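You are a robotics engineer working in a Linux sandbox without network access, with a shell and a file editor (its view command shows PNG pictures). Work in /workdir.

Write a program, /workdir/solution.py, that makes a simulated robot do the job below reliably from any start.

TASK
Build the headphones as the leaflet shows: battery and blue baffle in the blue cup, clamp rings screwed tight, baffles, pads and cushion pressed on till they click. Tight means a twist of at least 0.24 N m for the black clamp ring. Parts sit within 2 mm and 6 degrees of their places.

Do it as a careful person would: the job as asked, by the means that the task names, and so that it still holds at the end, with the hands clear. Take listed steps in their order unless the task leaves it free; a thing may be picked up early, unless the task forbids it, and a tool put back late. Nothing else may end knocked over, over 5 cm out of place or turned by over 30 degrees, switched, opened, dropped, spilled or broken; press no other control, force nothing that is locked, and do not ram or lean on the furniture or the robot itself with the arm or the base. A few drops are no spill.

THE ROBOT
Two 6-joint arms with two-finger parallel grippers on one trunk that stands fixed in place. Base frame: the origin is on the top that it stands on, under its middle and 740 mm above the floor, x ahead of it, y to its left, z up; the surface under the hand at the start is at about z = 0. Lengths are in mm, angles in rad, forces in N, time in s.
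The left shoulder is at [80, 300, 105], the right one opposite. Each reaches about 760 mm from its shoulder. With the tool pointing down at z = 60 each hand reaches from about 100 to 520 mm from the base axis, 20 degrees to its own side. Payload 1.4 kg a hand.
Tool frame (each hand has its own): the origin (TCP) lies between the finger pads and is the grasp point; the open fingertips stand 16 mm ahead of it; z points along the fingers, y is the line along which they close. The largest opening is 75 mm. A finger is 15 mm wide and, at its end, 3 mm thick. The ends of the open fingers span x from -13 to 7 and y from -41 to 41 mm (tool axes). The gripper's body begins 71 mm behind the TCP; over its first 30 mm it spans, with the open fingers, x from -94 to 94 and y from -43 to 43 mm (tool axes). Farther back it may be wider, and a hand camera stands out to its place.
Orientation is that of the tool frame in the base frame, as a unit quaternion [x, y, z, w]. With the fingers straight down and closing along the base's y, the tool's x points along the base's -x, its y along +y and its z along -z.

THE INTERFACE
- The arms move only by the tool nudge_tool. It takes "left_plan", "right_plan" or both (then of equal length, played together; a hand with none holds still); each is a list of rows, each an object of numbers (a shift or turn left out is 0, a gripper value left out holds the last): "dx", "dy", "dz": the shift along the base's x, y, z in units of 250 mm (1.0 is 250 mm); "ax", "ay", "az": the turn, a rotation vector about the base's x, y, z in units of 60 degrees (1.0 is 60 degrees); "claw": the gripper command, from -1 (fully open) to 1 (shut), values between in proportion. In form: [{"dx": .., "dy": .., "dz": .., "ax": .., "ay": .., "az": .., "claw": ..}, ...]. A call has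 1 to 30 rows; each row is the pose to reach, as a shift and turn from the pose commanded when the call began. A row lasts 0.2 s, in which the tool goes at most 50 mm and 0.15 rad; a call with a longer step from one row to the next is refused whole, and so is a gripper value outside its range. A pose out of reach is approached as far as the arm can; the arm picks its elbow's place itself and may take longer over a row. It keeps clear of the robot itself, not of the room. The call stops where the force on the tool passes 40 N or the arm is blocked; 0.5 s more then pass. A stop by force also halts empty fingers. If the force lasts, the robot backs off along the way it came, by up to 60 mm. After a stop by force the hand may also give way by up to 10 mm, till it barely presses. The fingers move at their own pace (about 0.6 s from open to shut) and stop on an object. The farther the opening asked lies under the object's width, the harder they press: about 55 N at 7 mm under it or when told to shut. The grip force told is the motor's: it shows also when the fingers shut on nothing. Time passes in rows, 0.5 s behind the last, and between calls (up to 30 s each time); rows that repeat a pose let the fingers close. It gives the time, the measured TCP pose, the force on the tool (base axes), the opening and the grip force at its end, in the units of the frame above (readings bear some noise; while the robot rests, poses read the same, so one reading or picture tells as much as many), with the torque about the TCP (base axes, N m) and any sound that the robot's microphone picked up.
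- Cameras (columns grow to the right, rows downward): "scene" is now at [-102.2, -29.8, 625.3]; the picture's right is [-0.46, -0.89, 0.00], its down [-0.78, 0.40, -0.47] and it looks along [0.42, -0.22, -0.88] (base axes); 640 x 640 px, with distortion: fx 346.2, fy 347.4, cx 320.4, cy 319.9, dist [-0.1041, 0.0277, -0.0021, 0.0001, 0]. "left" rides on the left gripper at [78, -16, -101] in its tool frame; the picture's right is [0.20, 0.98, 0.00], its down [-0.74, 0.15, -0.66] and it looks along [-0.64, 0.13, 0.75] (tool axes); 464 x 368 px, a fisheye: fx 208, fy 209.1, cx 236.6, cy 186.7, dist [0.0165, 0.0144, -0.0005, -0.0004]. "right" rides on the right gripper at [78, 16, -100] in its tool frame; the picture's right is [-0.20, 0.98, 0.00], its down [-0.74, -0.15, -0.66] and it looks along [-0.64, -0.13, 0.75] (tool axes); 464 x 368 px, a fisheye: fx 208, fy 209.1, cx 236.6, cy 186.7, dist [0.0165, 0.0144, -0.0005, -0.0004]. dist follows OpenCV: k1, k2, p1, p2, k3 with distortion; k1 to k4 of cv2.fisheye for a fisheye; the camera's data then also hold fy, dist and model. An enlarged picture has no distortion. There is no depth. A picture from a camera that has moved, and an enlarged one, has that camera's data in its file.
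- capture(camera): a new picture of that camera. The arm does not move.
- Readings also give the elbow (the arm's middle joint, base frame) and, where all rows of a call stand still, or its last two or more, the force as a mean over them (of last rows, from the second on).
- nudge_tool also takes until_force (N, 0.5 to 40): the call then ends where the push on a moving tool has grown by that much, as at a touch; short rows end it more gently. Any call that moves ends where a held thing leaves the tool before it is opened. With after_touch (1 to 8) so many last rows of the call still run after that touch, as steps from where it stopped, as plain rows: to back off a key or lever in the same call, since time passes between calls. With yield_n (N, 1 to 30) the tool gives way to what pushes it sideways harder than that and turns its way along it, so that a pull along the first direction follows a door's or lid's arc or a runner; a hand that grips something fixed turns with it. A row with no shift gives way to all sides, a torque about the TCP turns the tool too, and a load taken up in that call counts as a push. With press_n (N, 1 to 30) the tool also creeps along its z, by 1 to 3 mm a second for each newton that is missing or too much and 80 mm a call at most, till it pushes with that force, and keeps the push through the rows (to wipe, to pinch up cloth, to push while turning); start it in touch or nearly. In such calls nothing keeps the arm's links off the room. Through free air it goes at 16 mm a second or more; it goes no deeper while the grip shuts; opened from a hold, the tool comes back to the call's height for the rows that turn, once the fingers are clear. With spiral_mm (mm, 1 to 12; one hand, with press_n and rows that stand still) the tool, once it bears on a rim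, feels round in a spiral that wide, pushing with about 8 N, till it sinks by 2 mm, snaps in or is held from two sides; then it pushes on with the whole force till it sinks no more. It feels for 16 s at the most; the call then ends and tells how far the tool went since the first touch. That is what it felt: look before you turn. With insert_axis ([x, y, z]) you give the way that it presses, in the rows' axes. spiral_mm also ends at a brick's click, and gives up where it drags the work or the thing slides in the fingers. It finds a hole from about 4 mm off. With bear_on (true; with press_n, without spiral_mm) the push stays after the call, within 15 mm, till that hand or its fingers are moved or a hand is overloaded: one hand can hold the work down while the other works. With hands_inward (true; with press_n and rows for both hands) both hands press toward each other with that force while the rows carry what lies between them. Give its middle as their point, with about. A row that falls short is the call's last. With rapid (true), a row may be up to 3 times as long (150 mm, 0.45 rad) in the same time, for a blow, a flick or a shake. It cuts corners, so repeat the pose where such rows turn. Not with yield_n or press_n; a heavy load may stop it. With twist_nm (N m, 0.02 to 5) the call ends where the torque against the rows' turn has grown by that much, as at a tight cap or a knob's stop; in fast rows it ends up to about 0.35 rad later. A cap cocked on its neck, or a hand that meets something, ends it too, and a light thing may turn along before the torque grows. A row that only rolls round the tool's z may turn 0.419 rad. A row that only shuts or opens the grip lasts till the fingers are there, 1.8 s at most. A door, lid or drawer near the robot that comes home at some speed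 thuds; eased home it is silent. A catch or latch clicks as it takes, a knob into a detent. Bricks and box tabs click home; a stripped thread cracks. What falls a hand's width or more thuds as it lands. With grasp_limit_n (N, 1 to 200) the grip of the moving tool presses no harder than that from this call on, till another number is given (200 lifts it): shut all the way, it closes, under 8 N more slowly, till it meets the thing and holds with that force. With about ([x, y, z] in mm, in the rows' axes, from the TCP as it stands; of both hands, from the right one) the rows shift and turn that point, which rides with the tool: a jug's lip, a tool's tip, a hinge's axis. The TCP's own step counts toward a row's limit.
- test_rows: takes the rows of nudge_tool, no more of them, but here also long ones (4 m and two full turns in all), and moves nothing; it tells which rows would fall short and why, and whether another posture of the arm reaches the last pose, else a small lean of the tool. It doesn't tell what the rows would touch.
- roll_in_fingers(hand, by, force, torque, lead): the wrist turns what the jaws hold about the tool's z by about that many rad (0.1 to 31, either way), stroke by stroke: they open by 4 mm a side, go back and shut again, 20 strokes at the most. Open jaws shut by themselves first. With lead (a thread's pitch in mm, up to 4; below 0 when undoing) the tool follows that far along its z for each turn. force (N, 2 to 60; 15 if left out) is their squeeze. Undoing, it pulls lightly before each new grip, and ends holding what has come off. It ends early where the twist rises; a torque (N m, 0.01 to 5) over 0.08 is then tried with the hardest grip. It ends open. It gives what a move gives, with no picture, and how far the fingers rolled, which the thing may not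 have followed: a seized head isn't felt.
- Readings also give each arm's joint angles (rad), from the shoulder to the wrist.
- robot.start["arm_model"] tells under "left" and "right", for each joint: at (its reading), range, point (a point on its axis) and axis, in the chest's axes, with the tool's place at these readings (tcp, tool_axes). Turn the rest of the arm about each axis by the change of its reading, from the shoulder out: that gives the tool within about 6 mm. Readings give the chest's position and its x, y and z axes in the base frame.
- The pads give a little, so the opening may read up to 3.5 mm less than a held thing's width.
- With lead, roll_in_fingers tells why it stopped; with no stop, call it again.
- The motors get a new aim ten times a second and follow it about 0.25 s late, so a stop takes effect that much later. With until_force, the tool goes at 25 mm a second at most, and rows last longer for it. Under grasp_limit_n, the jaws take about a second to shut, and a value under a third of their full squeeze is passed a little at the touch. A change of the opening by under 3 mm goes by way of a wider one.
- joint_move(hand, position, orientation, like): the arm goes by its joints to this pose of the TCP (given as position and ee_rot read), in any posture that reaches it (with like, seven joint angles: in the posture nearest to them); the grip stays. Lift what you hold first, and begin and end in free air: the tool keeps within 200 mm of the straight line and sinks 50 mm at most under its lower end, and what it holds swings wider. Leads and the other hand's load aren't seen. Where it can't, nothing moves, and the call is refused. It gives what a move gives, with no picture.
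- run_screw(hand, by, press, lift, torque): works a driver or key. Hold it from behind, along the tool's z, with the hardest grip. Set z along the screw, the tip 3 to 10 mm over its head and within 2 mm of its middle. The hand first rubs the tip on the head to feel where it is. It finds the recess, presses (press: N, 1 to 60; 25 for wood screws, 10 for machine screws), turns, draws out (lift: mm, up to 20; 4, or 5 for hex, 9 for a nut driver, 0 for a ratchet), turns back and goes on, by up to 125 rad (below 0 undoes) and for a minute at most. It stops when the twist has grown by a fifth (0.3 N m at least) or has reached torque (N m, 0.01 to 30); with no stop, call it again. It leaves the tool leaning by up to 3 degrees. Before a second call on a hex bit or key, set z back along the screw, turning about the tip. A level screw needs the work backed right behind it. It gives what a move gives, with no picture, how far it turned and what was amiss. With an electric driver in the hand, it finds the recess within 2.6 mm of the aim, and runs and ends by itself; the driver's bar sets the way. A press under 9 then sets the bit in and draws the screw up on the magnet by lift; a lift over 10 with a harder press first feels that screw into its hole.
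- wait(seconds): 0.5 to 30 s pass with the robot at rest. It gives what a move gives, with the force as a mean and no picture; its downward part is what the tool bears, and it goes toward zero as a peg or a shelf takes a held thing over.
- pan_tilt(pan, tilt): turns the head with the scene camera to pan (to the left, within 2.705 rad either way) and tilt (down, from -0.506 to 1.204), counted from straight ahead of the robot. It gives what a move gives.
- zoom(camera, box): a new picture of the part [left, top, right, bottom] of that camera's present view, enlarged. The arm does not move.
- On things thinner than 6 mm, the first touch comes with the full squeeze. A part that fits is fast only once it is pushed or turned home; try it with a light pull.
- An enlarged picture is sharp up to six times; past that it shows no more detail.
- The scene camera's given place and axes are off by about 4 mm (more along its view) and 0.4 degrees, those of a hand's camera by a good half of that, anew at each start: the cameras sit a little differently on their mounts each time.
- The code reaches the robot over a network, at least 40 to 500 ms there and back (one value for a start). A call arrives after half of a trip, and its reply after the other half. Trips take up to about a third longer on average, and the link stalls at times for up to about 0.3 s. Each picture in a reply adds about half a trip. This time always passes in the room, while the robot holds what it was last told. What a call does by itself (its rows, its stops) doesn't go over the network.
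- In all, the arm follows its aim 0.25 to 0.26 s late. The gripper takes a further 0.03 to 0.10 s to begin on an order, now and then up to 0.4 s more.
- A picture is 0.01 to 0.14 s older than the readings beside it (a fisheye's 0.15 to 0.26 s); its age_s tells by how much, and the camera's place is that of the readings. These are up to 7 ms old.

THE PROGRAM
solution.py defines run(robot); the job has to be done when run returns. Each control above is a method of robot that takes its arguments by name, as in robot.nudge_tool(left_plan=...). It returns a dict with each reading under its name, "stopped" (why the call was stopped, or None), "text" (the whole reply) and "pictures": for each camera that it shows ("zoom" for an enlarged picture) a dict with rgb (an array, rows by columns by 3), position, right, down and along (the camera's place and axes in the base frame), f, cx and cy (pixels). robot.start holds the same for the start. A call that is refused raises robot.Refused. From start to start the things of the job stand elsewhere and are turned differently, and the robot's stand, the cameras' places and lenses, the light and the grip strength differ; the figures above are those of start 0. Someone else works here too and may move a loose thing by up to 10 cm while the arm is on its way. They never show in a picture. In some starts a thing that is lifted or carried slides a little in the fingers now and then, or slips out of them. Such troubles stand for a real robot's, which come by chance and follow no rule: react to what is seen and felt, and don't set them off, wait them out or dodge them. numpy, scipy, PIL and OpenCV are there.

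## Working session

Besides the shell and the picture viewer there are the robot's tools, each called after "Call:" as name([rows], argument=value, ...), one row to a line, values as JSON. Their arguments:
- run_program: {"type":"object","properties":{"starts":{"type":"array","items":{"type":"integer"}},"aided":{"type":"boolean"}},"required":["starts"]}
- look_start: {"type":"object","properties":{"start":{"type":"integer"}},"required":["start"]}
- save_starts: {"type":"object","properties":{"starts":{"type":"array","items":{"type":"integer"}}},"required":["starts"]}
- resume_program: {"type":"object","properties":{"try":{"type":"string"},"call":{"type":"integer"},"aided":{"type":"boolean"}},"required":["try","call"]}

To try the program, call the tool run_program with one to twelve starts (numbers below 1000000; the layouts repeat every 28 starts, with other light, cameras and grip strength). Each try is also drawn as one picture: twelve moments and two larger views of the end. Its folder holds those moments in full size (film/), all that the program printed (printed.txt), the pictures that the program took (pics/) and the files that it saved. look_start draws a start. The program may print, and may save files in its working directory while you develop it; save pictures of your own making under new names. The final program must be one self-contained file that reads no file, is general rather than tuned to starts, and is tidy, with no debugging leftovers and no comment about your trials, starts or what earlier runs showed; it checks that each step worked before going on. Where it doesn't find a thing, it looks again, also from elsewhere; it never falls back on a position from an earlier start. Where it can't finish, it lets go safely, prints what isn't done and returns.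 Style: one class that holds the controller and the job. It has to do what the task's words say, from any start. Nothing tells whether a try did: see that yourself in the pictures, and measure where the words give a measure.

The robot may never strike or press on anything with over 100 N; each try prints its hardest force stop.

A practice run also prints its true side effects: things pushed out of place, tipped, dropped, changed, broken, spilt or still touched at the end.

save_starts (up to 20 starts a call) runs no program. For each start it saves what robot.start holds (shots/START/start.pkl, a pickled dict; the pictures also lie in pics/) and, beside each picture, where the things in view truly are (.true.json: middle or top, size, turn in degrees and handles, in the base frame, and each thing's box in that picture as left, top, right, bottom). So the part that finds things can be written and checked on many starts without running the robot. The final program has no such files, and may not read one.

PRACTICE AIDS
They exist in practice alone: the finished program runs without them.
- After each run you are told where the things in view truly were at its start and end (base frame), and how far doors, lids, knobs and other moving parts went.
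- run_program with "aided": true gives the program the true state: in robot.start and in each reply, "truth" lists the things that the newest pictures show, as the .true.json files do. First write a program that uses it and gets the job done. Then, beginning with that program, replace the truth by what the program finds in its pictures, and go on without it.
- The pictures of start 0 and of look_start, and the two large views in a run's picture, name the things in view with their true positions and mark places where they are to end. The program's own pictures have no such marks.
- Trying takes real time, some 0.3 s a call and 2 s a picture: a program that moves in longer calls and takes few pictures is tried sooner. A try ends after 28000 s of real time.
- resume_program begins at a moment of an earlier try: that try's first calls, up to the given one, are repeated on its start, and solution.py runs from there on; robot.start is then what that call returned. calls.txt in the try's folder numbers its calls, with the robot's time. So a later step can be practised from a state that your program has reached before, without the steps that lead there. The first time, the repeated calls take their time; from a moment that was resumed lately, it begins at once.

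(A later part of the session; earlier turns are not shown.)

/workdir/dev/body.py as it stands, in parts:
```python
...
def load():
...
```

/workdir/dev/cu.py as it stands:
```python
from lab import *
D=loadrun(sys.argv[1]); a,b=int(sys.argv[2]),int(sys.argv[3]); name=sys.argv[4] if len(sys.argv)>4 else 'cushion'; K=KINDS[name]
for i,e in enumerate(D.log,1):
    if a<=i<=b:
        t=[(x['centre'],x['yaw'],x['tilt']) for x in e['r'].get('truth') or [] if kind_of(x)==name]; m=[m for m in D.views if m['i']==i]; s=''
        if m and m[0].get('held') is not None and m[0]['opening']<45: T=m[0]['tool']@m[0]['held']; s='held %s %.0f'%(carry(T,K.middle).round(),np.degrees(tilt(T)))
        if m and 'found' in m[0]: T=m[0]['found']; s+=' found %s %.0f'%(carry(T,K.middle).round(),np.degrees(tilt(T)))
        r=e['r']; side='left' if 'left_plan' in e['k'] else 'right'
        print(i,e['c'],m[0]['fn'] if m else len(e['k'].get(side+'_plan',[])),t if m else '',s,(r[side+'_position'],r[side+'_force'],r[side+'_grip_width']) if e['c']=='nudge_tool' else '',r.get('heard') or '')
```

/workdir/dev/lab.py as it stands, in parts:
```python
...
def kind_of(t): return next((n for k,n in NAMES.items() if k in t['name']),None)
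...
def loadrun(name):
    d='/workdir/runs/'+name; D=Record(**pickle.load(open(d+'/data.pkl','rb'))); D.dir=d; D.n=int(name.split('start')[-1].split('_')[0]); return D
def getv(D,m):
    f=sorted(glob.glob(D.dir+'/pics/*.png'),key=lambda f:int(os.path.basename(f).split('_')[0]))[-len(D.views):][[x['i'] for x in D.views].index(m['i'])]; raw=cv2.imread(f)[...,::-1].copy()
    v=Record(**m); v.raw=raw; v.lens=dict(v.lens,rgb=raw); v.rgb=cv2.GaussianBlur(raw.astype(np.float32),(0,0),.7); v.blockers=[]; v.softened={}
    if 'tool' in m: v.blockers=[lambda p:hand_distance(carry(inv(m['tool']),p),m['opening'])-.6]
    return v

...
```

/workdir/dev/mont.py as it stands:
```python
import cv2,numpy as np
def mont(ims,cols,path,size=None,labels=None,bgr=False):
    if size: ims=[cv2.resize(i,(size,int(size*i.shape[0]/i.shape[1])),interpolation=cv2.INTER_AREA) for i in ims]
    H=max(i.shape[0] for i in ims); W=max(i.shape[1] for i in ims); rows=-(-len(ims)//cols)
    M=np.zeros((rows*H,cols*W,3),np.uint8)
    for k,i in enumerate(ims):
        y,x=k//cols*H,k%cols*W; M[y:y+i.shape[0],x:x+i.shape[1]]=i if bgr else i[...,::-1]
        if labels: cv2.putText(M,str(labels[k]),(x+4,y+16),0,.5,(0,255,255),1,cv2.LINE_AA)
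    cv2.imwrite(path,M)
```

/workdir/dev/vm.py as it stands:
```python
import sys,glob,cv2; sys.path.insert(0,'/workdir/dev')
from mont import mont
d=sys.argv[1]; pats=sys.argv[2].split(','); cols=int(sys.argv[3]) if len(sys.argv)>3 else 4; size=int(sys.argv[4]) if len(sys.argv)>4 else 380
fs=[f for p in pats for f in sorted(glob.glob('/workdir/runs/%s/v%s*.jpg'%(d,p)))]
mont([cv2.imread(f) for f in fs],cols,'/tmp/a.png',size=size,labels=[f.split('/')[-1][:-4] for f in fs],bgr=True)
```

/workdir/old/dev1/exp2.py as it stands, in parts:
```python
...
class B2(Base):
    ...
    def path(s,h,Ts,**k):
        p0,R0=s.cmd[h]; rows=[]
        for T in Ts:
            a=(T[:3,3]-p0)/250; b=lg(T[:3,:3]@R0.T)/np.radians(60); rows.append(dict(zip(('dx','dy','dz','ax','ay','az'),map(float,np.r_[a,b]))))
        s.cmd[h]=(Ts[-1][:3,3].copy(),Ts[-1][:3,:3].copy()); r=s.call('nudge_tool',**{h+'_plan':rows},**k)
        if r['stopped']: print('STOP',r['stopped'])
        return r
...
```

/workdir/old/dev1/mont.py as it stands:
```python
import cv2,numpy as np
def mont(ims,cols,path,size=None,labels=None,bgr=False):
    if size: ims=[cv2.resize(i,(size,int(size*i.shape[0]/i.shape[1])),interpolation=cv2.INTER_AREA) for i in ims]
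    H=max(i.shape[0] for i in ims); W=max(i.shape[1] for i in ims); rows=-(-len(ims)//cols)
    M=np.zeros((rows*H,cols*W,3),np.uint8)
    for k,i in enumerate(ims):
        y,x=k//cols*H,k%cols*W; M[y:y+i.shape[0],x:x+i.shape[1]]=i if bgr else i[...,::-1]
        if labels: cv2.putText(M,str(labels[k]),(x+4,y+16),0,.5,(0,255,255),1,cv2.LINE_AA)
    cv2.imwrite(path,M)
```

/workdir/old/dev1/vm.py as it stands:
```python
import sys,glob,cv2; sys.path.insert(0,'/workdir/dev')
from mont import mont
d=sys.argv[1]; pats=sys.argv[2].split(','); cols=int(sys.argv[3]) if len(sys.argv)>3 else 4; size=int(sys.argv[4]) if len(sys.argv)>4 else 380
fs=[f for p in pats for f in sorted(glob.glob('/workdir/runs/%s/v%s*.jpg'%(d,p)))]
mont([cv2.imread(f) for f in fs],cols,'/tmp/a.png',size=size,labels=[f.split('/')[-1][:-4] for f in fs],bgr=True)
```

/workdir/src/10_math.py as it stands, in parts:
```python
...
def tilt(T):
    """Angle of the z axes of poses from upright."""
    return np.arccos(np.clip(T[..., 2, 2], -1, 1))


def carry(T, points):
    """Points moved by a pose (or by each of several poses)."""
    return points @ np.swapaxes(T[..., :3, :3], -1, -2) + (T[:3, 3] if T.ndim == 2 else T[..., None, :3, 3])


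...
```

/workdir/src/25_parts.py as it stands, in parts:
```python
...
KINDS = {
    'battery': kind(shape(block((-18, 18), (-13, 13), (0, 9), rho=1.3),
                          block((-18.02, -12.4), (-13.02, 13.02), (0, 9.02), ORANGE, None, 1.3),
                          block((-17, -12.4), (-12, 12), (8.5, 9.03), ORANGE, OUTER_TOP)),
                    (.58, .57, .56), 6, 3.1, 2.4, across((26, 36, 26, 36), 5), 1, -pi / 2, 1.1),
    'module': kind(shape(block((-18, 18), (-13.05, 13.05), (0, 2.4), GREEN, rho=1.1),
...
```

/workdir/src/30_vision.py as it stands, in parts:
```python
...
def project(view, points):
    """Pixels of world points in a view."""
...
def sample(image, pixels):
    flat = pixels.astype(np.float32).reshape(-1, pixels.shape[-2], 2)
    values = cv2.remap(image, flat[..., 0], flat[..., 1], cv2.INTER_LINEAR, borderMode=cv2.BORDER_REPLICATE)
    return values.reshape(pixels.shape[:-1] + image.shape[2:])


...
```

```bash
cd /workdir; for s in 113 114 115 116 118 122 128 138; do echo "=== $s $(tail -n1 runs/037_start$s/log.txt)"; grep "SETBACK\|FAILED\|EXAMINE.*False\| ! \|stop \[" runs/037_start$s/log.txt | grep -v "heard\|torque grew" | sed 's/\.0,/,/g; s/\.0)/)/g; s/\.0]/]/g; s/  */ /g; s/\. / /g; s/\[ /[/g' | cut -c1-170; done; cat src/30_vision.py
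```

```text
=== 113 [740 1364] END cpu 142 []
[112 204] ! nudge_tool None {'left hand out of reach, approached as far as the arm can': 'row 19 (row 19: the arm would meet the other arm; short by 4.0 mm and 0.0 rad)'}
[202 403] option right cost 0.9 pick 0.6 pitch 0.20 at [127 72 11.] stop [230 -112 12.]
[683 1259] option right cost 0.3 pick 0.0 pitch 0.00 at [390 -255 28.] stop [316 -126 12.]
=== 114 [812 1613] END cpu 324 []
[177 332] see FAILED blue baffle [169.54 34.46 14.71] [([157, 130, 12], 10)]
[177 332] SETBACK the blue baffle is not where it was ['approach', 'approach', 'see']
[374 702] option right cost 13.1 pick 5.1 pitch 0.60 at [533 -210 14.] stop [413 -200 12.]
[607 1145] option right cost 0.6 pick 0.6 pitch 0.00 at [475 -352 24.] stop [393 -240 12.]
[658 1254] option right cost 3.8 pick 1.3 pitch 1.57 at [327 -359 21.] stop [279 -146 12.]
[660 1256] SETBACK the cushion has moved []
[672 1300] option right cost 3.8 pick 1.3 pitch 1.57 at [327 -359 21.] stop [279 -146 12.]
[674 1302] SETBACK the cushion has moved []
[682 1328] option right cost 3.8 pick 0.6 pitch 1.57 at [326 -359 19.] stop [339 -146 12.]
[684 1335] SETBACK the cushion has moved []
[696 1381] option right cost 3.8 pick 0.6 pitch 1.57 at [326 -360 19.] stop [339 -146 12.]
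[719 1426] see FAILED cushion [334.29 -143.04 25.06] [([336, -135, 27], 90)]
[719 1426] SETBACK the cushion is not where it was ['approach', 'approach', 'see']
[729 1451] option right cost 3.8 pick 0.5 pitch 1.57 at [333 -141 27.] stop [359 -166 12.]
[760 1522] option left cost 15.1 pick 15.0 pitch 0.25 at [364 -168 27.] stop [300 254 12.]
=== 115 [660 1154] END cpu 116 []
[338 555] option right cost 10.7 pick 2.7 pitch 0.60 at [513 -513 17.] stop [414 -441 12.]
[612 1069] option right cost 2.5 pick 1.5 pitch 0.20 at [378 -549 26.] stop [394 -472 12.]
=== 116 [789 1423] END cpu 270 []
[91 177] see FAILED module [393.31 478.22 14.92] []
[91 177] SETBACK the module is not where it was ['approach', 'approach', 'see']
[109 235] see FAILED module [393.17 478.36 14.85] []
[109 235] SETBACK the module is not where it was ['approach', 'approach', 'see']
[127 281] see FAILED module [393.51 478.41 14.82] []
[127 281] SETBACK the module is not where it was ['approach', 'approach', 'see']
[251 516] option left cost 0.2 pick 0.2 pitch 0.00 at [168 114 13.] stop [396 250 12.]
[684 1228] ! nudge_tool stopped in row 8 (right hand): the held thing left the tool; the commanded pose is now the measured one {}
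[684 1228] SETBACK the right arm stopped short: stopped in row 8 (right hand): the held thing left the tool; the commanded pose is now the measured one ['insert', 'bring'
[691 1238] see FAILED pad [373.2 -53.39 27.35] [([414, -128, 27], 0)]
[691 1238] SETBACK the pad is not where it was ['approach', 'approach', 'see']
[722 1299] option right cost 1.7 pick 1.4 pitch 0.00 at [493 -254 28.] stop [363 -124 12.]
=== 118 [694 1245] END cpu 150 []
[87 171] option right cost 3.4 pick 3.4 pitch 0.00 at [180 -50 11.] stop [343 -146 12.]
[358 606] option right cost 1.2 pick 0.9 pitch 0.20 at [310 -394 19.] stop [323 -326 12.]
[629 1107] option right cost 1.7 pick 0.4 pitch 0.20 at [461 -372 28.] stop [395 -326 12.]
=== 122 [687 1254] END cpu 148 []
[115 213] see FAILED felt [238.51 -233.89 16.89] [([196, -286, 4], 0)]
[115 213] SETBACK the felt is not where it was ['approach', 'approach', 'see']
[210 391] option right cost 0.4 pick 0.4 pitch 0.00 at [369 -255 13.] stop [227 -17 12.]
[366 644] option right cost 0.5 pick 0.1 pitch 0.20 at [157 -160 14.] stop [247 -17 12.]
[635 1148] option right cost 1.6 pick 0.3 pitch 0.20 at [478 -259 16.] stop [333 -71 12.]
=== 128 [742 1444] END cpu 192 []
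[66 155] see FAILED battery [178.06 305.36 16.52] [([231, 366, 17], 0)]
[66 155] SETBACK the battery is not where it was ['approach', 'approach', 'see']
[351 653] option right cost 0.4 pick 0.4 pitch 0.00 at [353 -254 15.] stop [237 -32 12.]
[620 1191] option right cost 16.9 pick 9.7 pitch 1.82 at [536 -225 15.] stop [322 -52 21.]
[628 1207] SETBACK no way for the arm to get there ['set_down', 'bring']
[633 1215] SETBACK the cushion has slid in the fingers ['put_aside', 'set_down', 'check_hold']
[661 1267] option right cost 7.7 pick 0.0 pitch 1.57 at [378 -156 27.] stop [366 -42 21.]
[692 1348] option right cost 0.5 pick 0.5 pitch 0.00 at [367 -42 28.] stop [337 -63 12.]
=== 138 [753 1330] END cpu 203 []
[367 626] option right cost 0.2 pick 0.2 pitch 0.00 at [163 -42 14.] stop [238 -31 12.]
[506 870] option left cost 0.5 pick 0.2 pitch 0.20 at [174 549 16.] stop [277 509 12.]
[685 1199] option right cost 10.7 pick 4.0 pitch 1.57 at [523 -249 16.] stop [373 -57 12.]
[687 1200] SETBACK the cushion has moved []
[694 1209] option right cost 10.6 pick 3.9 pitch 1.57 at [513 -249 16.] stop [373 -57 12.]
[714 1249] ! test left hand would fall short: row 17 (row 17: the arm would meet the other arm; short by 16.0 mm and 0.0 rad; another posture of the arm reaches the last 
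# ---------------------------------------------------------------- vision

RAY = np.array([.4, .8, 1.3, 2, 3, 4.5, 6.5, 9, 12, 15, 18, 21, 25, 29, 34, 40, 48, 58, 70])
RAY = np.r_[-RAY[::-1], 0, RAY]
HOPS = np.random.default_rng(0).normal(size=(4, 12, 6))
FIRM = 6                                                    # the colour step, per pixel, of an edge that counts in full


def camera_pose(lens):
    return axes_pose(lens['position'], [lens[axis] for axis in ('right', 'down', 'along')])


def project(view, points):
    """Pixels of world points in a view."""
    x, y, z = np.moveaxis(carry(inv(view.pose), points), -1, 0)
    lens = view.lens
    if lens.get('model') == 'fisheye':
        r = np.hypot(x, y) + 1e-9
        angle = np.arctan2(r, z)
        gain = angle * np.polyval([*lens['dist'][::-1], 1], angle ** 2) / r
        x, y = x * gain, y * gain
    else:
        x, y = x / np.maximum(z, 1), y / np.maximum(z, 1)
    if lens.get('model') == 'radial':
        k1, k2, p1, p2, k3 = lens['dist']
        r2 = np.minimum(x * x + y * y, 2.5)
        gain = np.polyval([k3, k2, k1, 1], r2)
        x, y = x * gain + 2 * p1 * x * y + p2 * (r2 + 2 * x * x), y * gain + p1 * (r2 + 2 * y * y) + 2 * p2 * x * y
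    return np.stack([lens['f'] * x + lens['cx'], lens.get('fy', lens['f']) * y + lens['cy']], -1)


def sample(image, pixels):
    flat = pixels.astype(np.float32).reshape(-1, pixels.shape[-2], 2)
    values = cv2.remap(image, flat[..., 0], flat[..., 1], cv2.INTER_LINEAR, borderMode=cv2.BORDER_REPLICATE)
    return values.reshape(pixels.shape[:-1] + image.shape[2:])


def in_frame(view, pixels, margin=3):
    return ((pixels > margin) & (pixels < np.array(view.rgb.shape[1::-1]) - 1 - margin)).all(-1)


def blocker(model, T):
    return lambda points: distances(model, carry(inv(T), points)).min(0) - .5


def unblocked(view, points):
    """Which world points none of the view's blockers (signed distance functions) hides."""
    toward = unit(view.pose[:3, 3] - points)
    rays = points[:, None] + toward[:, None] * np.r_[1.5:60:2.5, 60:120:5, 120:250:8][:, None]
    free = np.ones(len(points), bool)
    for gaps in view.blockers:
        free &= gaps(rays).min(1) > .4
    return free


def outline(view, model, T, most=400):
    """The edges of a shape at pose T that show: rows of (point, tangent, colour step across the edge)."""
    edges = model.edges[in_frame(view, project(view, carry(T, model.edges[:, :3])), -50)]
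    edges = edges[np.linspace(0, len(edges) - 1, min(len(edges), 2 * most)).astype(int)]
    core, tangent, face1, face2, rho = np.split(edges, [3, 6, 9, 12], axis=1)
    sight = unit(core - carry(inv(T), view.pose[:3, 3]))
    side = unit(np.cross(tangent, sight))
    flip = np.where(dot(side, face1 + face2) < 0, -1, 1)[:, None]
    side, tangent = side * flip, tangent * flip
    keep = (rho[:, 0] == 0) | (np.minimum(dot(side, face1), dot(side, face2)) > -.02)
    point, tangent, side, sight = (core + rho * side)[keep], tangent[keep], side[keep], sight[keep]
    rays = (point[:, None] + side[:, None] * np.array([[-.5], [.06], [.5]]))[:, :, None]
    gaps = distances(model, rays + sight[:, None, None] * RAY[:, None])
    inside = gaps.min(0) < 0
    first, hit = inside.argmax(-1), inside.any(-1)
    tint = model.tints[np.take_along_axis(gaps.argmin(0), first[..., None], -1)[..., 0]] * hit[..., None]
    rows = np.c_[point, tangent, unit(tint[:, 0] - tint[:, 2])][~hit[:, 1] | (RAY[first[:, 1]] > -.7)]
    world = carry(T, rows[:, :3])
    return rows[in_frame(view, project(view, world)) & unblocked(view, world)]


def edge_pixels(view, rows, T):
    """Pixels of outline rows, and the unit normals there that point away from the solid."""
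    pixels = project(view, carry(T, rows[:, :3]))
    along = unit(project(view, carry(T, rows[:, :3] + .1 * rows[:, 3:6])) - pixels)
    return pixels, np.c_[along[:, 1], -along[:, 0]]


def contrast(step, expected):
    """How strongly a colour step agrees with the expected one (any step counts where none is expected)."""
    return np.where(expected.any(-1), dot(step, expected), norm(step, axis=-1) * .58)


def find_edges(view, rows, T, reach):
    """The best edge within reach pixels of each outline point: its pixel, its normal and its strength."""
    pixels, normal = edge_pixels(view, rows, T)
    offsets = np.arange(-reach - 1.5, reach + 1.51, .5)
    colours = sample(view.rgb, pixels[:, None] + offsets[:, None] * normal[:, None])
    strength = contrast(colours[:, :-2] - colours[:, 2:], rows[:, None, 6:9])
    before, here, after = strength[:, :-2], strength[:, 1:-1], strength[:, 2:]
    offsets = offsets[2:-2]
    peaks = np.maximum(here, 0) * ((here >= before) & (here >= after))
    best = np.arange(len(rows)), (np.sqrt(peaks) * np.exp(-(offsets / reach) ** 2 / 2)).argmax(1)
    bend = np.minimum(before[best] - 2 * here[best] + after[best], -1e-6)
    offset = offsets[best[1]] + .5 * np.clip(.5 * (before[best] - after[best]) / bend, -1, 1)
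    return pixels + offset[:, None] * normal, normal, peaks[best]


def fit(view, model, start, prior, reaches=(8, 5, 3, 2, 1.5), mean=None, most=400):
    """Refines the pose of a shape (or an outline) on a view.  prior is the covariance of its twist about mean."""
    mean = start if mean is None else mean
    x, weight = twist(inv(mean) @ start), inv(prior)
    nudges = np.diag([.01] * 3 + [1e-4] * 3)
    for turn, reach in enumerate(reaches):
        T = mean @ pose(x[:3], x[3:])
        if turn % 2 == 0:
            rows = outline(view, model, T, most) if isinstance(model, Record) else model
        if len(rows) < 12:
            return Record(pose=start, score=0., count=0, info=np.zeros((6, 6)))
        found, normal, strength = find_edges(view, rows, T, reach)
        ok = strength > 1.5
        trials = np.array([carry(mean @ pose(y[:3], y[3:]), rows[ok, :3]) for y in [x, *(x + nudges)]])
        misses = dot(project(view, trials) - found[ok], normal[ok])
        miss, slope = misses[0], (misses[1:] - misses[0]).T / np.diag(nudges)
        for width in reach, reach / 2, reach / 4, reach / 4:
            trust = 1 / (1 + (miss / max(width, .4)) ** 2) / max(width, 1) ** 2
            info = slope.T @ (slope * trust[:, None])
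            step = -np.linalg.solve(info + weight, slope.T @ (trust * miss) + weight @ x)
            x, miss = x + step, miss + slope @ step
    count = np.minimum(strength[ok] / FIRM, 1) @ (abs(miss) < .8)
    return Record(pose=mean @ pose(x[:3], x[3:]), score=count / len(rows), count=count, info=info)


def slide(view, model, T, reach):
    """The pose, shifted across the line of sight by up to reach mm, at which the outline meets most edges, and how
    well it does there."""
    rows = outline(view, model, T, 110) if isinstance(model, Record) else model
    if len(rows) < 12:
        return T, 0.
    middle = carry(T, rows[:, :3].mean(0))
    sight = unit(middle - view.pose[:3, 3])
    across = view.pose[:3, :2].T - np.outer(view.pose[:3, :2].T @ sight, sight)
    slope = (project(view, middle + across) - project(view, middle)).T
    reach = reach * norm(slope, axis=0).mean()
    stride = max(1, round(reach / 20))
    if stride not in view.softened:
        view.softened[stride] = cv2.GaussianBlur(view.rgb, (0, 0), stride)
    pixels, normal = edge_pixels(view, rows, T)
    steps = np.arange(-reach, reach + .1, stride)
    shifts = np.stack(np.meshgrid(steps, steps), -1).reshape(-1, 1, 2)
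    inner, outer = (sample(view.softened[stride], pixels + shifts + side * normal) for side in (-stride, stride))
    merit = np.clip(contrast(inner - outer, rows[:, 6:9]) / 8, -1, 1).mean(1)
    return pose(np.linalg.solve(slope, shifts[merit.argmax(), 0]) @ across) @ T, merit.max()


def locate(view, kind, guesses, reach, sigmas, enough=0.):
    """Fits a part to a view, from the likeliest of some guesses at its pose, each good to reach mm and to sigmas.
    A fit that doesn't score enough may have caught on wrong edges, and is tried again from nearby."""
    prior = spread(*sigmas[:5], sigmas[5] if kind.symmetry < ROUND else 1e-4)
    guesses = [T for T in guesses if kind.symmetry < ROUND or unit(view.pose[:3, 3] - T[:3, 3]) @ T[:3, 2] > .3] or guesses
    starts = sorted((slide(view, kind.model, T, reach) for T in guesses), key=lambda start: -start[1])
    fits = [(fit(view, kind.model, T, prior, reaches, most=150), T)
            for T, _ in starts[:4 + len(starts) // 15] for reaches in ((10, 7, 5, 3, 2, 1.5), (4, 3, 2, 1.5))]
    best, T = max(fits, key=lambda entry: entry[0].score)
    for hop in HOPS[0] * np.sqrt(np.diag(prior)):
        if best.score < enough:
            start = slide(view, kind.model, best.pose @ pose(hop[:3], hop[3:]), reach)[0]
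            other = fit(view, kind.model, start, prior, (16, 10, 7, 5, 3, 2, 1.5), mean=T, most=150)
            best = other if other.score > best.score + .02 else best
    return fit(view, kind.model, best.pose, prior, (3, 2, 1.5), mean=T)


def favour(view, kind, found, T, sigmas):
    """The fit of a part that keeps within sigmas of a pose to be expected, unless the fit found is clearly better."""
    bound = fit(view, kind.model, T, spread(*sigmas), (6, 4, 3, 2, 1.5))
    return bound if bound.score > found.score - .1 else found


def levelled(kind, T):
    """The pose of a part turned about its middle till it lies flat."""
    return pose(carry(T, kind.middle)) @ yaw(np.arctan2(T[1, 0] - T[0, 1], T[0, 0] + T[1, 1])) @ pose(-kind.middle)


def on_board(board, points):
    return (abs(carry(inv(board), points)[..., :2] - GROUND.solids[0].box[:2].mean(1))
            < np.diff(GROUND.solids[0].box[:2])[:, 0] / 2).all(-1)


def likely_spots(view, kind, points, board=None):
    """Points, the best first, whose colour against that round them is a part's; with how much it is, up to 1."""
    angles = np.arange(12) * pi / 6
    inner, outer = (points[:, None] + radius * np.c_[np.cos(angles), np.sin(angles), 0 * angles]
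                    for radius in (kind.girth, kind.radius * 1.1 + 6))
    expected = kind.colour if board is None else kind.colour - TABLE * ~on_board(board, outer)[..., None]
    step = np.log(sample(view.rgb, project(view, inner)) + 12) - np.log(sample(view.rgb, project(view, outer)) + 12)
    miss, whole = (norm(v - .8 * v.mean(-1, keepdims=True), axis=-1) for v in (step - expected, expected))
    likeness = np.sort(1 - miss / (whole + .03), axis=1)[:, 3:].mean(1)
    while len(points) and likeness.max() > .45:
        near = norm(points - points[likeness.argmax()], axis=1) < kind.radius * 1.5
        yield points[near & (likeness > .8 * likeness.max())].mean(0), likeness.max()
        likeness[near] = 0
```

```bash
cd /workdir; export PYTHONPATH=$PYTHONPATH:dev; for s in 121 125; do tail -n 12 runs/037_start$s/log.txt | cut -c1-170; done; python3 dev/vm.py 037_start117 063,067,073,078,087,110,114,128,133 3 430
```

```text
  File "solution.py", line 1560, in assemble
    option, seen, stop = self.approach(part, self.place_pose(place) @ kind.seat)
                         ~~~~~~~~~~~~~^^^^^^^^^^^^^^^^^^^^^^^^^^^^^^^^^^^^^^^^^^
  File "solution.py", line 1802, in approach
    o,seen,stop=r=super().approach(part,goal); s.p(' option',o.arm.name,'cost %.1f pick %.1f pitch %.2f'%(o.cost,o.pick,tilt(o.hold@pose(turn=(pi,0,0)))),'at',middle(part
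                  ~~~~~~~~~~~~~~~~^^^^^^^^^^^
  File "solution.py", line 1431, in approach
    self.shunned += [(option.arm, option.pose)] * known
                    ~~~~~~~~~~~~~~~~~~~~~~~~~~~~^~~~~~~
TypeError: can't multiply sequence by non-int of type 'numpy.bool'

[115 173] END cpu 50 [('battery', 'blue')]
  File "solution.py", line 1560, in assemble
    option, seen, stop = self.approach(part, self.place_pose(place) @ kind.seat)
                         ~~~~~~~~~~~~~^^^^^^^^^^^^^^^^^^^^^^^^^^^^^^^^^^^^^^^^^^
  File "solution.py", line 1802, in approach
    o,seen,stop=r=super().approach(part,goal); s.p(' option',o.arm.name,'cost %.1f pick %.1f pitch %.2f'%(o.cost,o.pick,tilt(o.hold@pose(turn=(pi,0,0)))),'at',middle(part
                  ~~~~~~~~~~~~~~~~^^^^^^^^^^^
  File "solution.py", line 1431, in approach
    self.shunned += [(option.arm, option.pose)] * known
                    ~~~~~~~~~~~~~~~~~~~~~~~~~~~~^~~~~~~
TypeError: can't multiply sequence by non-int of type 'numpy.bool'

[238 457] END cpu 89 [('felt', 'blue')]
```

View /tmp/a.png

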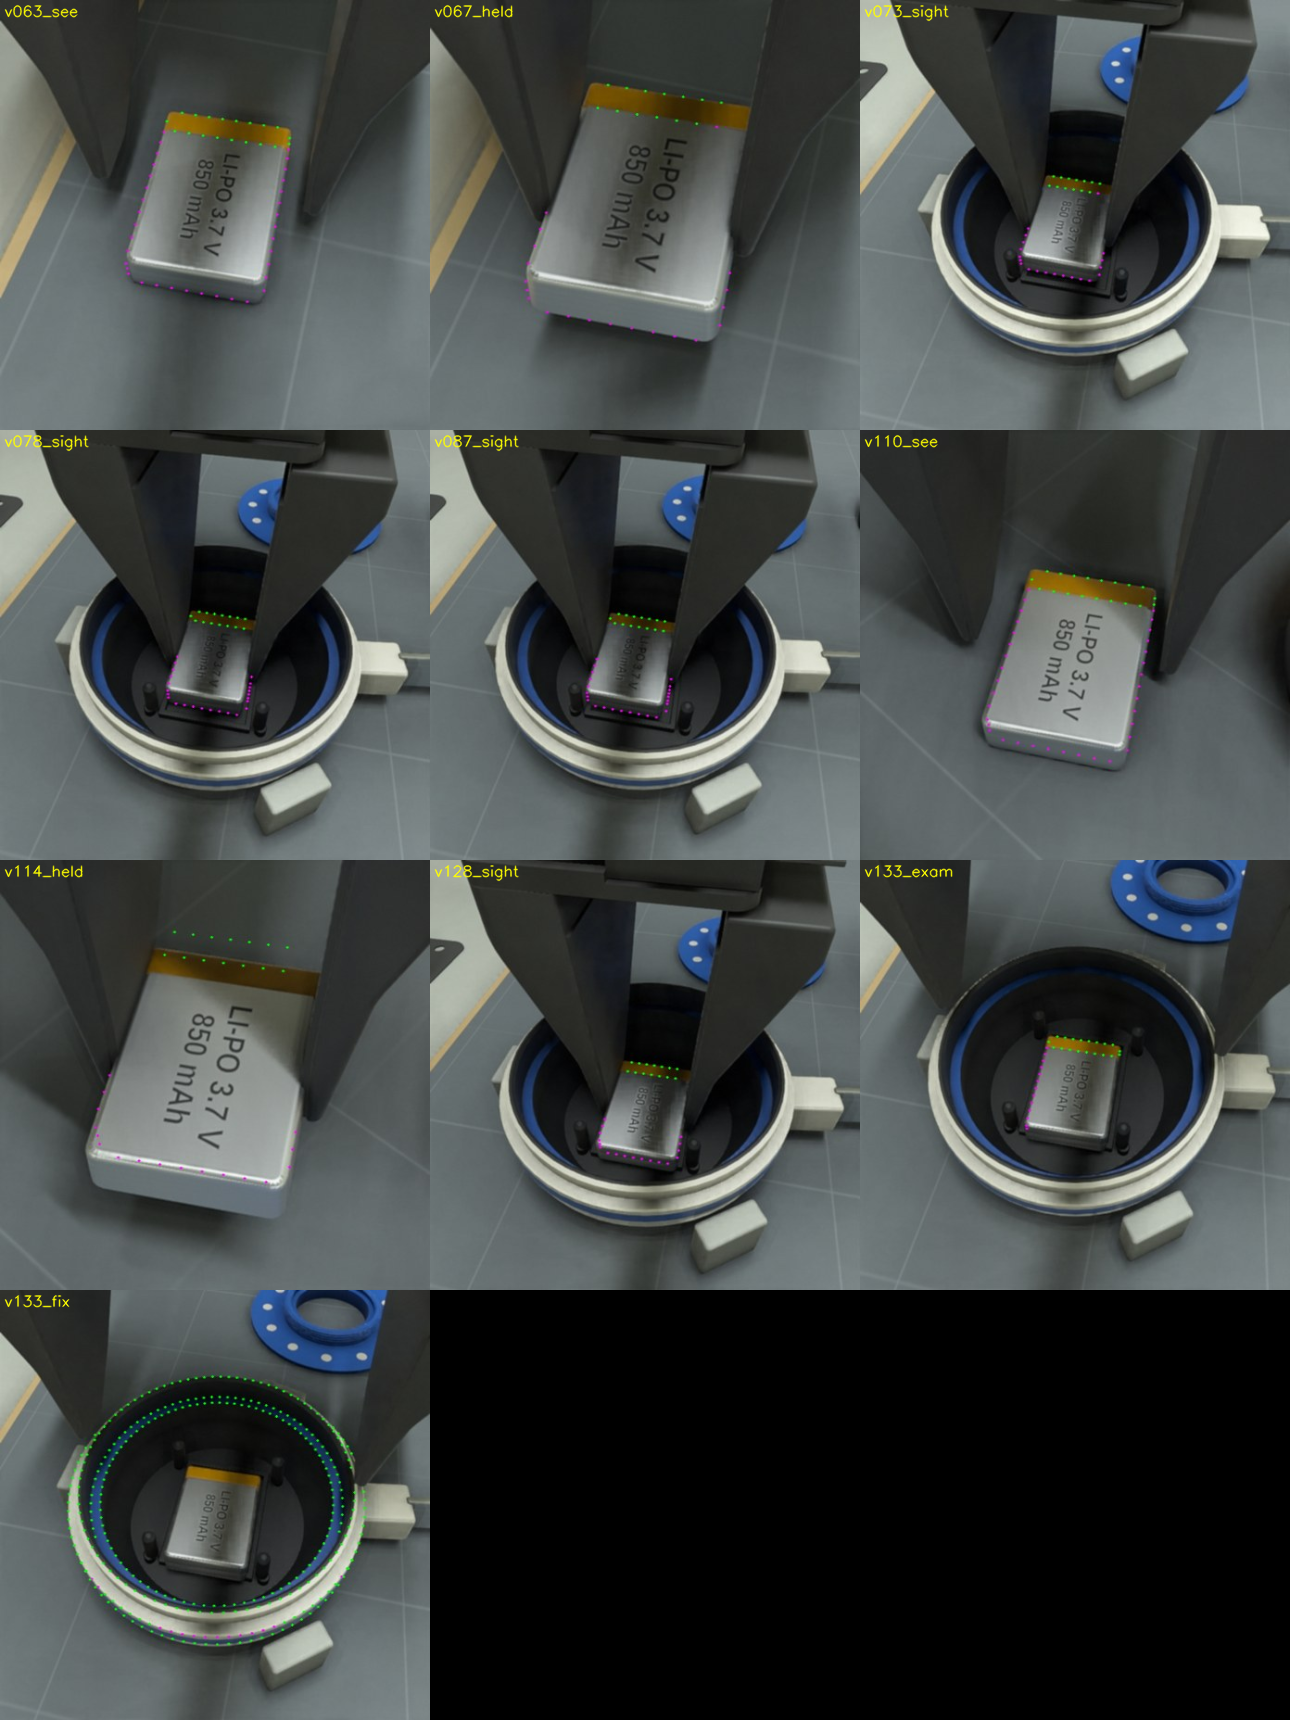

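```bash
cd /workdir; export PYTHONPATH=$PYTHONPATH:dev; python3 dev/cu.py 037_start117 60 90 battery | grep zoom | cut -c1-150; python3 dev/cu.py 037_start121 58 115 battery | grep zoom | cut -c1-150;  python3 dev/vm.py 037_start121 061,066,074,079,089,094,102,111 4 330; cat src/20_shape.py
```

```text
61 zoom see [([178.0, 365.0, 17.0], -86.0, 0)]  found [170. 366.  17.] 0  
63 zoom see [([178.0, 365.0, 17.0], -86.0, 0)]  found [170. 366.  16.] 2  
67 zoom lift [([179.0, 366.0, 39.0], -86.0, 0)] held [170. 367.  38.] 2 found [170. 367.  40.] 1  
71 zoom watch [([235.0, 280.0, 32.0], -90.0, 1)] held [227. 279.  33.] 0  
73 zoom watch [([236.0, 281.0, 25.0], -90.0, 1)] held [228. 280.  26.] 1  
75 zoom watch [([238.0, 281.0, 20.0], -90.0, 1)] held [230. 280.  20.] 0  
78 zoom watch [([237.0, 283.0, 22.0], -91.0, 2)] held [230. 282.  24.] 0  
81 zoom watch [([238.0, 281.0, 20.0], -91.0, 1)] held [230. 279.  22.] 0  
84 zoom watch [([237.0, 281.0, 20.0], -91.0, 1)] held [229. 279.  21.] 0  
87 zoom watch [([234.0, 281.0, 23.0], -91.0, 1)] held [227. 280.  24.] 0  
59 zoom see [([228.0, 315.0, 17.0], -86.0, 0)]  found [235. 312.  15.] 0  
61 zoom see [([228.0, 315.0, 17.0], -86.0, 0)]  found [235. 310.  12.] 4  
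66 zoom lift [([230.0, 315.0, 39.0], -86.0, 1)] held [235. 310.  34.] 4 found [239. 309.  35.] 4  
70 zoom watch [([287.0, 235.0, 38.0], -90.0, 4)] held [297. 229.  35.] 0  
72 zoom watch [([286.0, 235.0, 32.0], -90.0, 4)] held [296. 229.  27.] 0  
74 zoom watch [([286.0, 234.0, 24.0], -90.0, 4)] held [296. 229.  19.] 0  
79 zoom watch [([286.0, 235.0, 23.0], -90.0, 0)]   
83 zoom watch [([286.0, 235.0, 23.0], -90.0, 0)]   
87 zoom see [([286.0, 235.0, 23.0], -90.0, 0)] held [295. 232.  61.] 1 found [293. 232.  22.] 0  
89 zoom see [([286.0, 235.0, 23.0], -90.0, 0)] held [294. 231.  32.] 1 found [293. 232.  22.] 2  
94 zoom lift [([286.0, 234.0, 45.0], -90.0, 0)] held [293. 232.  44.] 2 found [293. 229.  42.] 4  
98 zoom watch [([288.0, 234.0, 37.0], -90.0, 4)] held [296. 231.  34.] 0  
100 zoom watch [([288.0, 235.0, 31.0], -90.0, 4)] held [296. 230.  28.] 0  
102 zoom watch [([287.0, 233.0, 21.0], -90.0, 4)] held [296. 229.  18.] 0  
107 zoom watch [([287.0, 233.0, 21.0], -90.0, 5)]   
111 zoom watch [([287.0, 233.0, 21.0], -90.0, 5)]   
115 zoom see [([287.0, 233.0, 21.0], -90.0, 5)] held [296. 228.  58.] 14 found [296. 224.  13.] 0  
# ---------------------------------------------------------------- shapes

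ALL, TOP, OUTER, INNER_TOP, OUTER_TOP = (0, 0, 0), (0, 0, 1), (1, 0, 0), (-1, 0, 1), (1, 0, 1)


def block(x, y, z, tint=(0, 0, 0), edges=ALL, rho=0.):
    """A solid box with its edges rounded by rho.  edges names the faces whose edges show (None: no edge does)."""
    return Record(round=False, at=(0, 0), box=np.array([x, y, z], float), tint=tint, rho=rho, edges=edges)


def hoop(r, z, tint=(0, 0, 0), edges=ALL, rho=0., span=pi, at=(0, 0)):
    """A solid ring (a disc if r is one number), or an arc of +-span of one, round the upright axis through at."""
    r = r if np.ndim(r) else (-r, r)
    return Record(round=True, at=at, box=np.array([r, (-span, span), z], float), tint=tint, rho=rho, edges=edges)


def edge_samples(solid, edges, pitch):
    """Rows of (point, tangent, the two face normals, rounding) along those edges of a solid."""
    middle, half = solid.box.mean(1), np.diff(solid.box)[:, 0] / 2
    scale = np.array([1, solid.box[0, 1] if solid.round else 1, 1])
    closed = solid.round and half[1] >= pi
    core = np.maximum(half - solid.rho / scale * [1, not closed, 1], 0)
    for along in [1] if closed else range(3):
        a, b = [k for k in range(3) if k != along]
        count = int(np.ceil(2 * core[along] * scale[along] / pitch - .01))
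        for sa, sb in (-1, -1), (-1, 1), (1, -1), (1, 1):
            corner = np.zeros(3)
            corner[[a, b]] = sa, sb
            if edges is None or corner @ edges < np.abs(edges).sum():
                continue
            points = np.tile(middle + corner * core, (count, 1))
            points[:, along] += core[along] * ((2 * np.arange(count) + 1) / max(count, 1) - 1)
            for u, v, z in points:
                if solid.round and u <= 0:
                    continue
                c, s = (np.cos(v), np.sin(v)) if solid.round else (1, 0)
                frame = np.array([[c, s, 0], [-s, c, 0], [0, 0, 1]])
                point = [solid.at[0] + u * c, solid.at[1] + u * s, z] if solid.round else [u, v, z]
                yield np.r_[point, frame[along], sa * frame[a], sb * frame[b], solid.rho]


def bounds(solid):
    """x, y, radius and top of an upright cylinder round a solid."""
    if solid.round:
        return *solid.at, solid.box[0, 1], solid.box[2, 1]
    return *solid.box.mean(1)[:2], norm(np.diff(solid.box)[:2]) / 2, solid.box[2, 1]


def shape(*solids):
    edges = np.array([row for solid in solids for row in edge_samples(solid, solid.edges, 3)]).reshape(-1, 13)
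    cylinders = np.array([bounds(solid) for solid in solids])
    return Record(solids=solids, edges=edges, tints=np.array([solid.tint for solid in solids], float),
                  cylinders=cylinders, reach=(norm(cylinders[:, :2], axis=1) + cylinders[:, 2]).max())


def skin(model):
    """Points all over the edges of a shape."""
    rows = np.array([row for solid in model.solids for row in edge_samples(solid, ALL, 5)])
    return np.unique(np.vstack([rows[:, :3] + rows[:, 12:] * face for face in (rows[:, 6:9], rows[:, 9:12])]), axis=0)


def shifted(model, shift, with_edges=True):
    """The solids of a shape made of hoops, set elsewhere."""
    return [Record(**{**vars(solid), 'at': tuple((solid.at + shift[:2]).tolist()),
                      'box': solid.box + [[0], [0], [shift[2]]], 'edges': solid.edges if with_edges else None})
            for solid in model.solids]


def distances(model, points):
    """Signed distance of the points from each solid of a shape (first axis: the solids)."""
    px, py, z = np.moveaxis(points, -1, 0).astype(np.float32)
    out = []
    for solid in model.solids:
        x, y = px - solid.at[0], py - solid.at[1]
        r = np.sqrt(x * x + y * y)
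        (mu, mv, mz), (hu, hv, hz) = solid.box.mean(1).tolist(), (np.diff(solid.box)[:, 0] / 2).tolist()
        gaps = [abs((r if solid.round else x) - mu) - hu, abs(z - mz) - hz]
        if not solid.round:
            gaps.append(abs(y - mv) - hv)
        elif hv < pi:
            gaps.append((abs(np.arctan2(y, x)) - hv) * r)
        gaps = np.array(gaps) + np.float32(solid.rho)
        out.append(np.sqrt((np.maximum(gaps, 0) ** 2).sum(0)) + np.minimum(gaps.max(0), 0) - solid.rho)
    return np.array(out)
```

View /tmp/a.png

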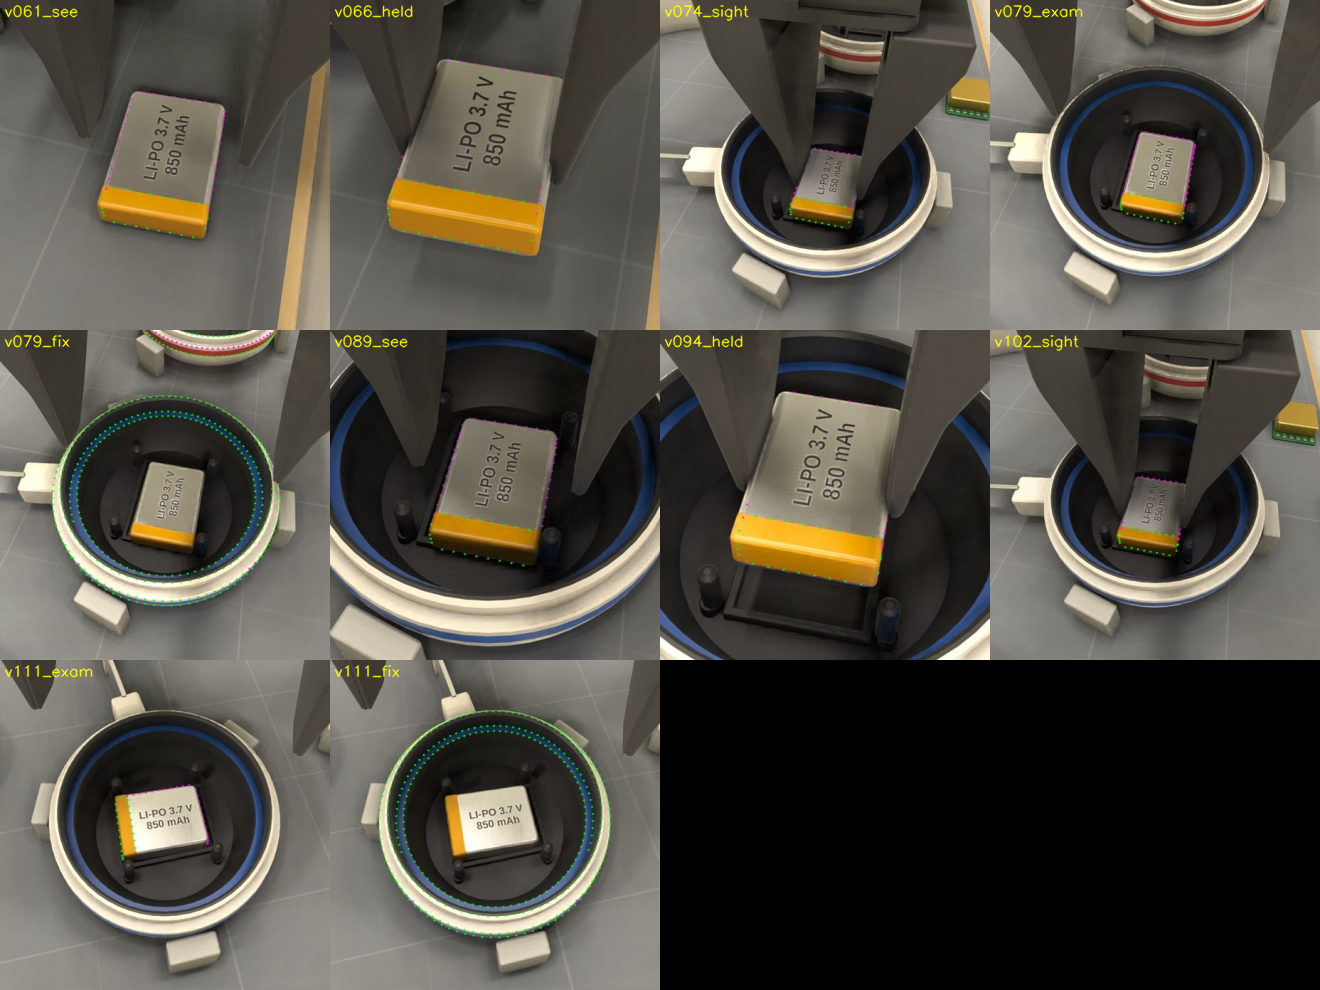

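```bash
cd /workdir; export PYTHONPATH=$PYTHONPATH:dev; cat > dev/stat.py <<'EOF'
from lab import *
from collections import defaultdict
R=defaultdict(list)
for d in sorted(glob.glob('/workdir/runs/%s_start*'%sys.argv[1])):
    D=loadrun(os.path.basename(d)); done=set()
    for m in D.views:
        if m['fn']=='watch' and m.get('held') is not None and m['opening']<60 and m['tag'] in KINDS and m['point'] is not None:
            K=KINDS[m['tag']]; T=m['fixed']@inv(m['mount'])@m['held']; c=carry(T,K.middle); key=m['held'].tobytes()
            t=[x for x in m['truth'] if kind_of(x)==m['tag'] and abs(x['centre'][2]-c[2])<9 and norm(np.array(x['centre'][:2])-c[:2])<25]
            if t and key not in done: done.add(key); R[m['tag']].append((D.n,round(c[2]-t[0]['centre'][2],1),round(np.degrees(tilt(T))-t[0]['tilt'])))
for k,v in R.items(): z=np.array([x[1] for x in v]); print(k,'med %.1f sd %.1f'%(np.median(z),z.std()),' '.join('%d:%.1f/%d'%x for x in v if abs(x[1]-np.median(z))>1.2 or abs(x[2])>2),len(v))
EOF
mv dev/stat.py dev/held.py; python3 dev/held.py 037; python3 dev/vm.py 037_start125 211,216,220,225,230,238 3 400
```

```text
battery med 0.1 sd 2.2 116:1.7/-1 116:3.1/-4 117:1.4/-2 117:-1.9/-1 117:-3.6/-5 117:-4.4/-2 121:-4.2/-4 121:-4.0/-4 138:-2.7/-3 20
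module med -0.1 sd 0.3  13
felt med 0.0 sd 0.4  27
blue baffle med -0.2 sd 0.2  8
red baffle med -0.5 sd 0.4  8
driver med 0.8 sd 0.4  18
grille med 0.4 sd 0.6 138:-1.6/-1 138:-0.8/0 17
ring med 0.5 sd 0.3  16
pad med 0.5 sd 0.4  17
cushion med 0.0 sd 1.2 114:-1.5/-2 115:-2.9/-2 10
```

View /tmp/a.png

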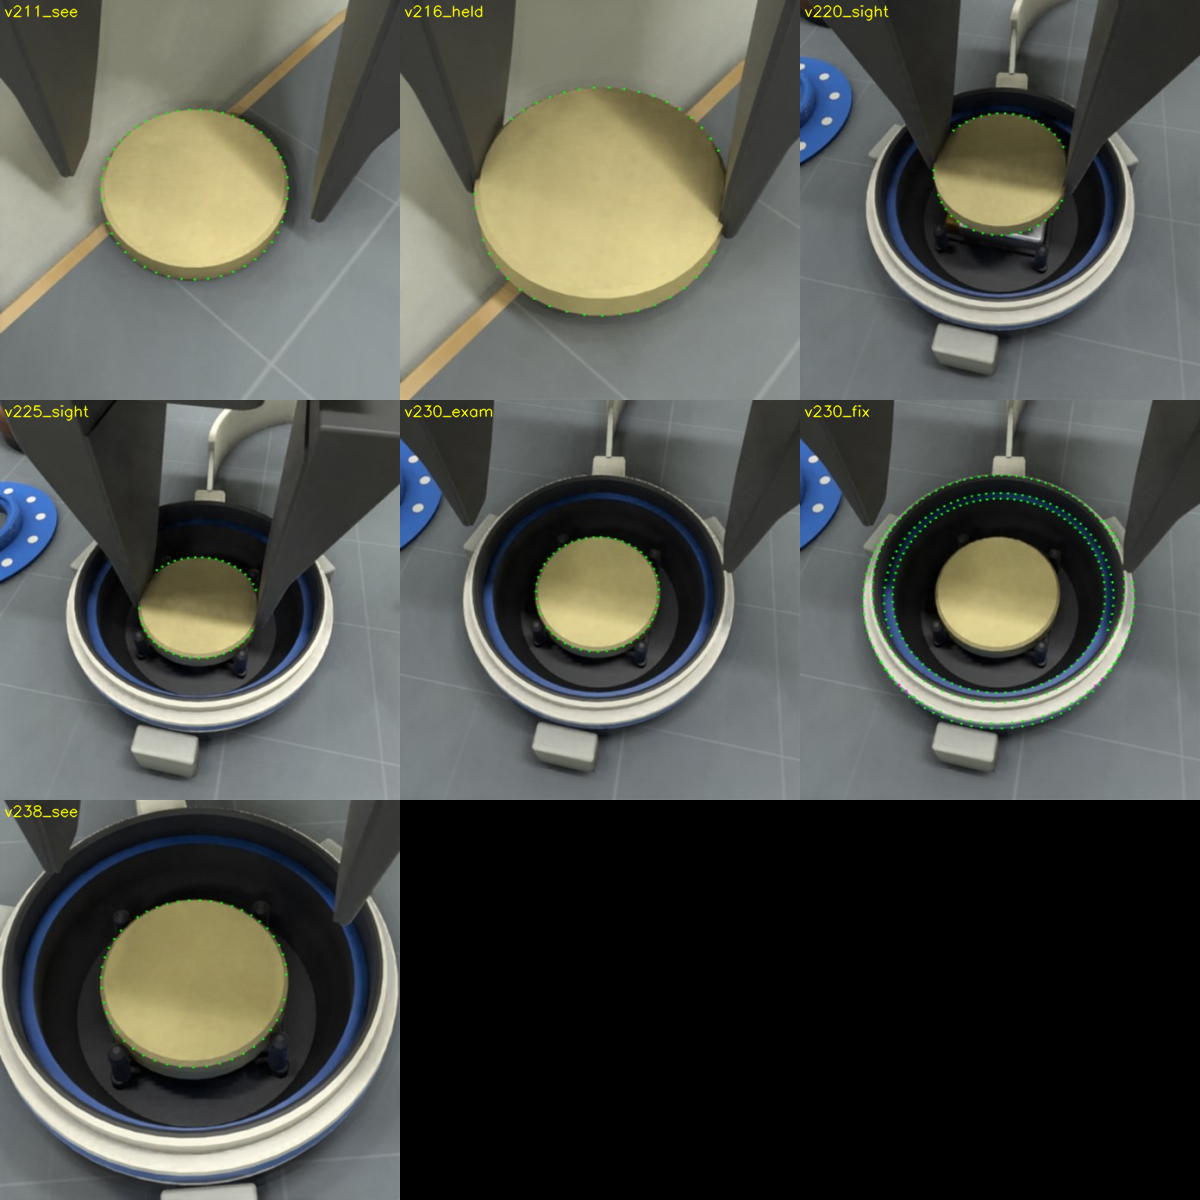

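```bash
cd /workdir; export PYTHONPATH=$PYTHONPATH:dev; cat > dev/bat.py <<'EOF'
from lab import *
K=KINDS['battery']; VS=[]
for d in sorted(glob.glob('/workdir/runs/037_start*')):
    D=loadrun(os.path.basename(d))
    for m in D.views:
        if m['tag']=='battery' and m['cam']!='scene' and m['point'] is not None and m['fn'] in('see','lift','watch','set_down'):
            t=[x for x in m['truth'] if kind_of(x)=='battery']
            if not t: continue
            v=getv(D,m); v.n=D.n; v.t=t[0]; v.blockers=[]; v.rgb=None; v.truth=None
            if 'fixed' in m: v.pose=m['fixed']
            VS.append(v)
pickle.dump(VS,open('/workdir/dev/bat.pkl','wb')); print(len(VS),{v.raw.shape for v in VS})
EOF
python3 dev/bat.py; cat > /tmp/t.py <<'EOF'
from lab import *
K=KINDS['battery']; VS=pickle.load(open('dev/bat.pkl','rb')); ims=[]
for v in VS:
    if v.fn=='lift' and v.n in(113,115,117,125):
        x,y=np.meshgrid(np.arange(-19,19,1/17),np.arange(14,-14,-1/17)); P=np.stack([x,y,0*x+9],-1)
        im=sample(v.raw,project(v,carry(v.found,P))); ims.append(im); print(v.n,v.i)
cv2.imwrite('/tmp/a.png',np.vstack([np.hstack(ims[:2]),np.hstack(ims[2:4])])[...,::-1])
EOF
python3 /tmp/t.py
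```

```text
122 {(464, 464, 3)}
113 82
115 77
117 67
117 114
125 82
```

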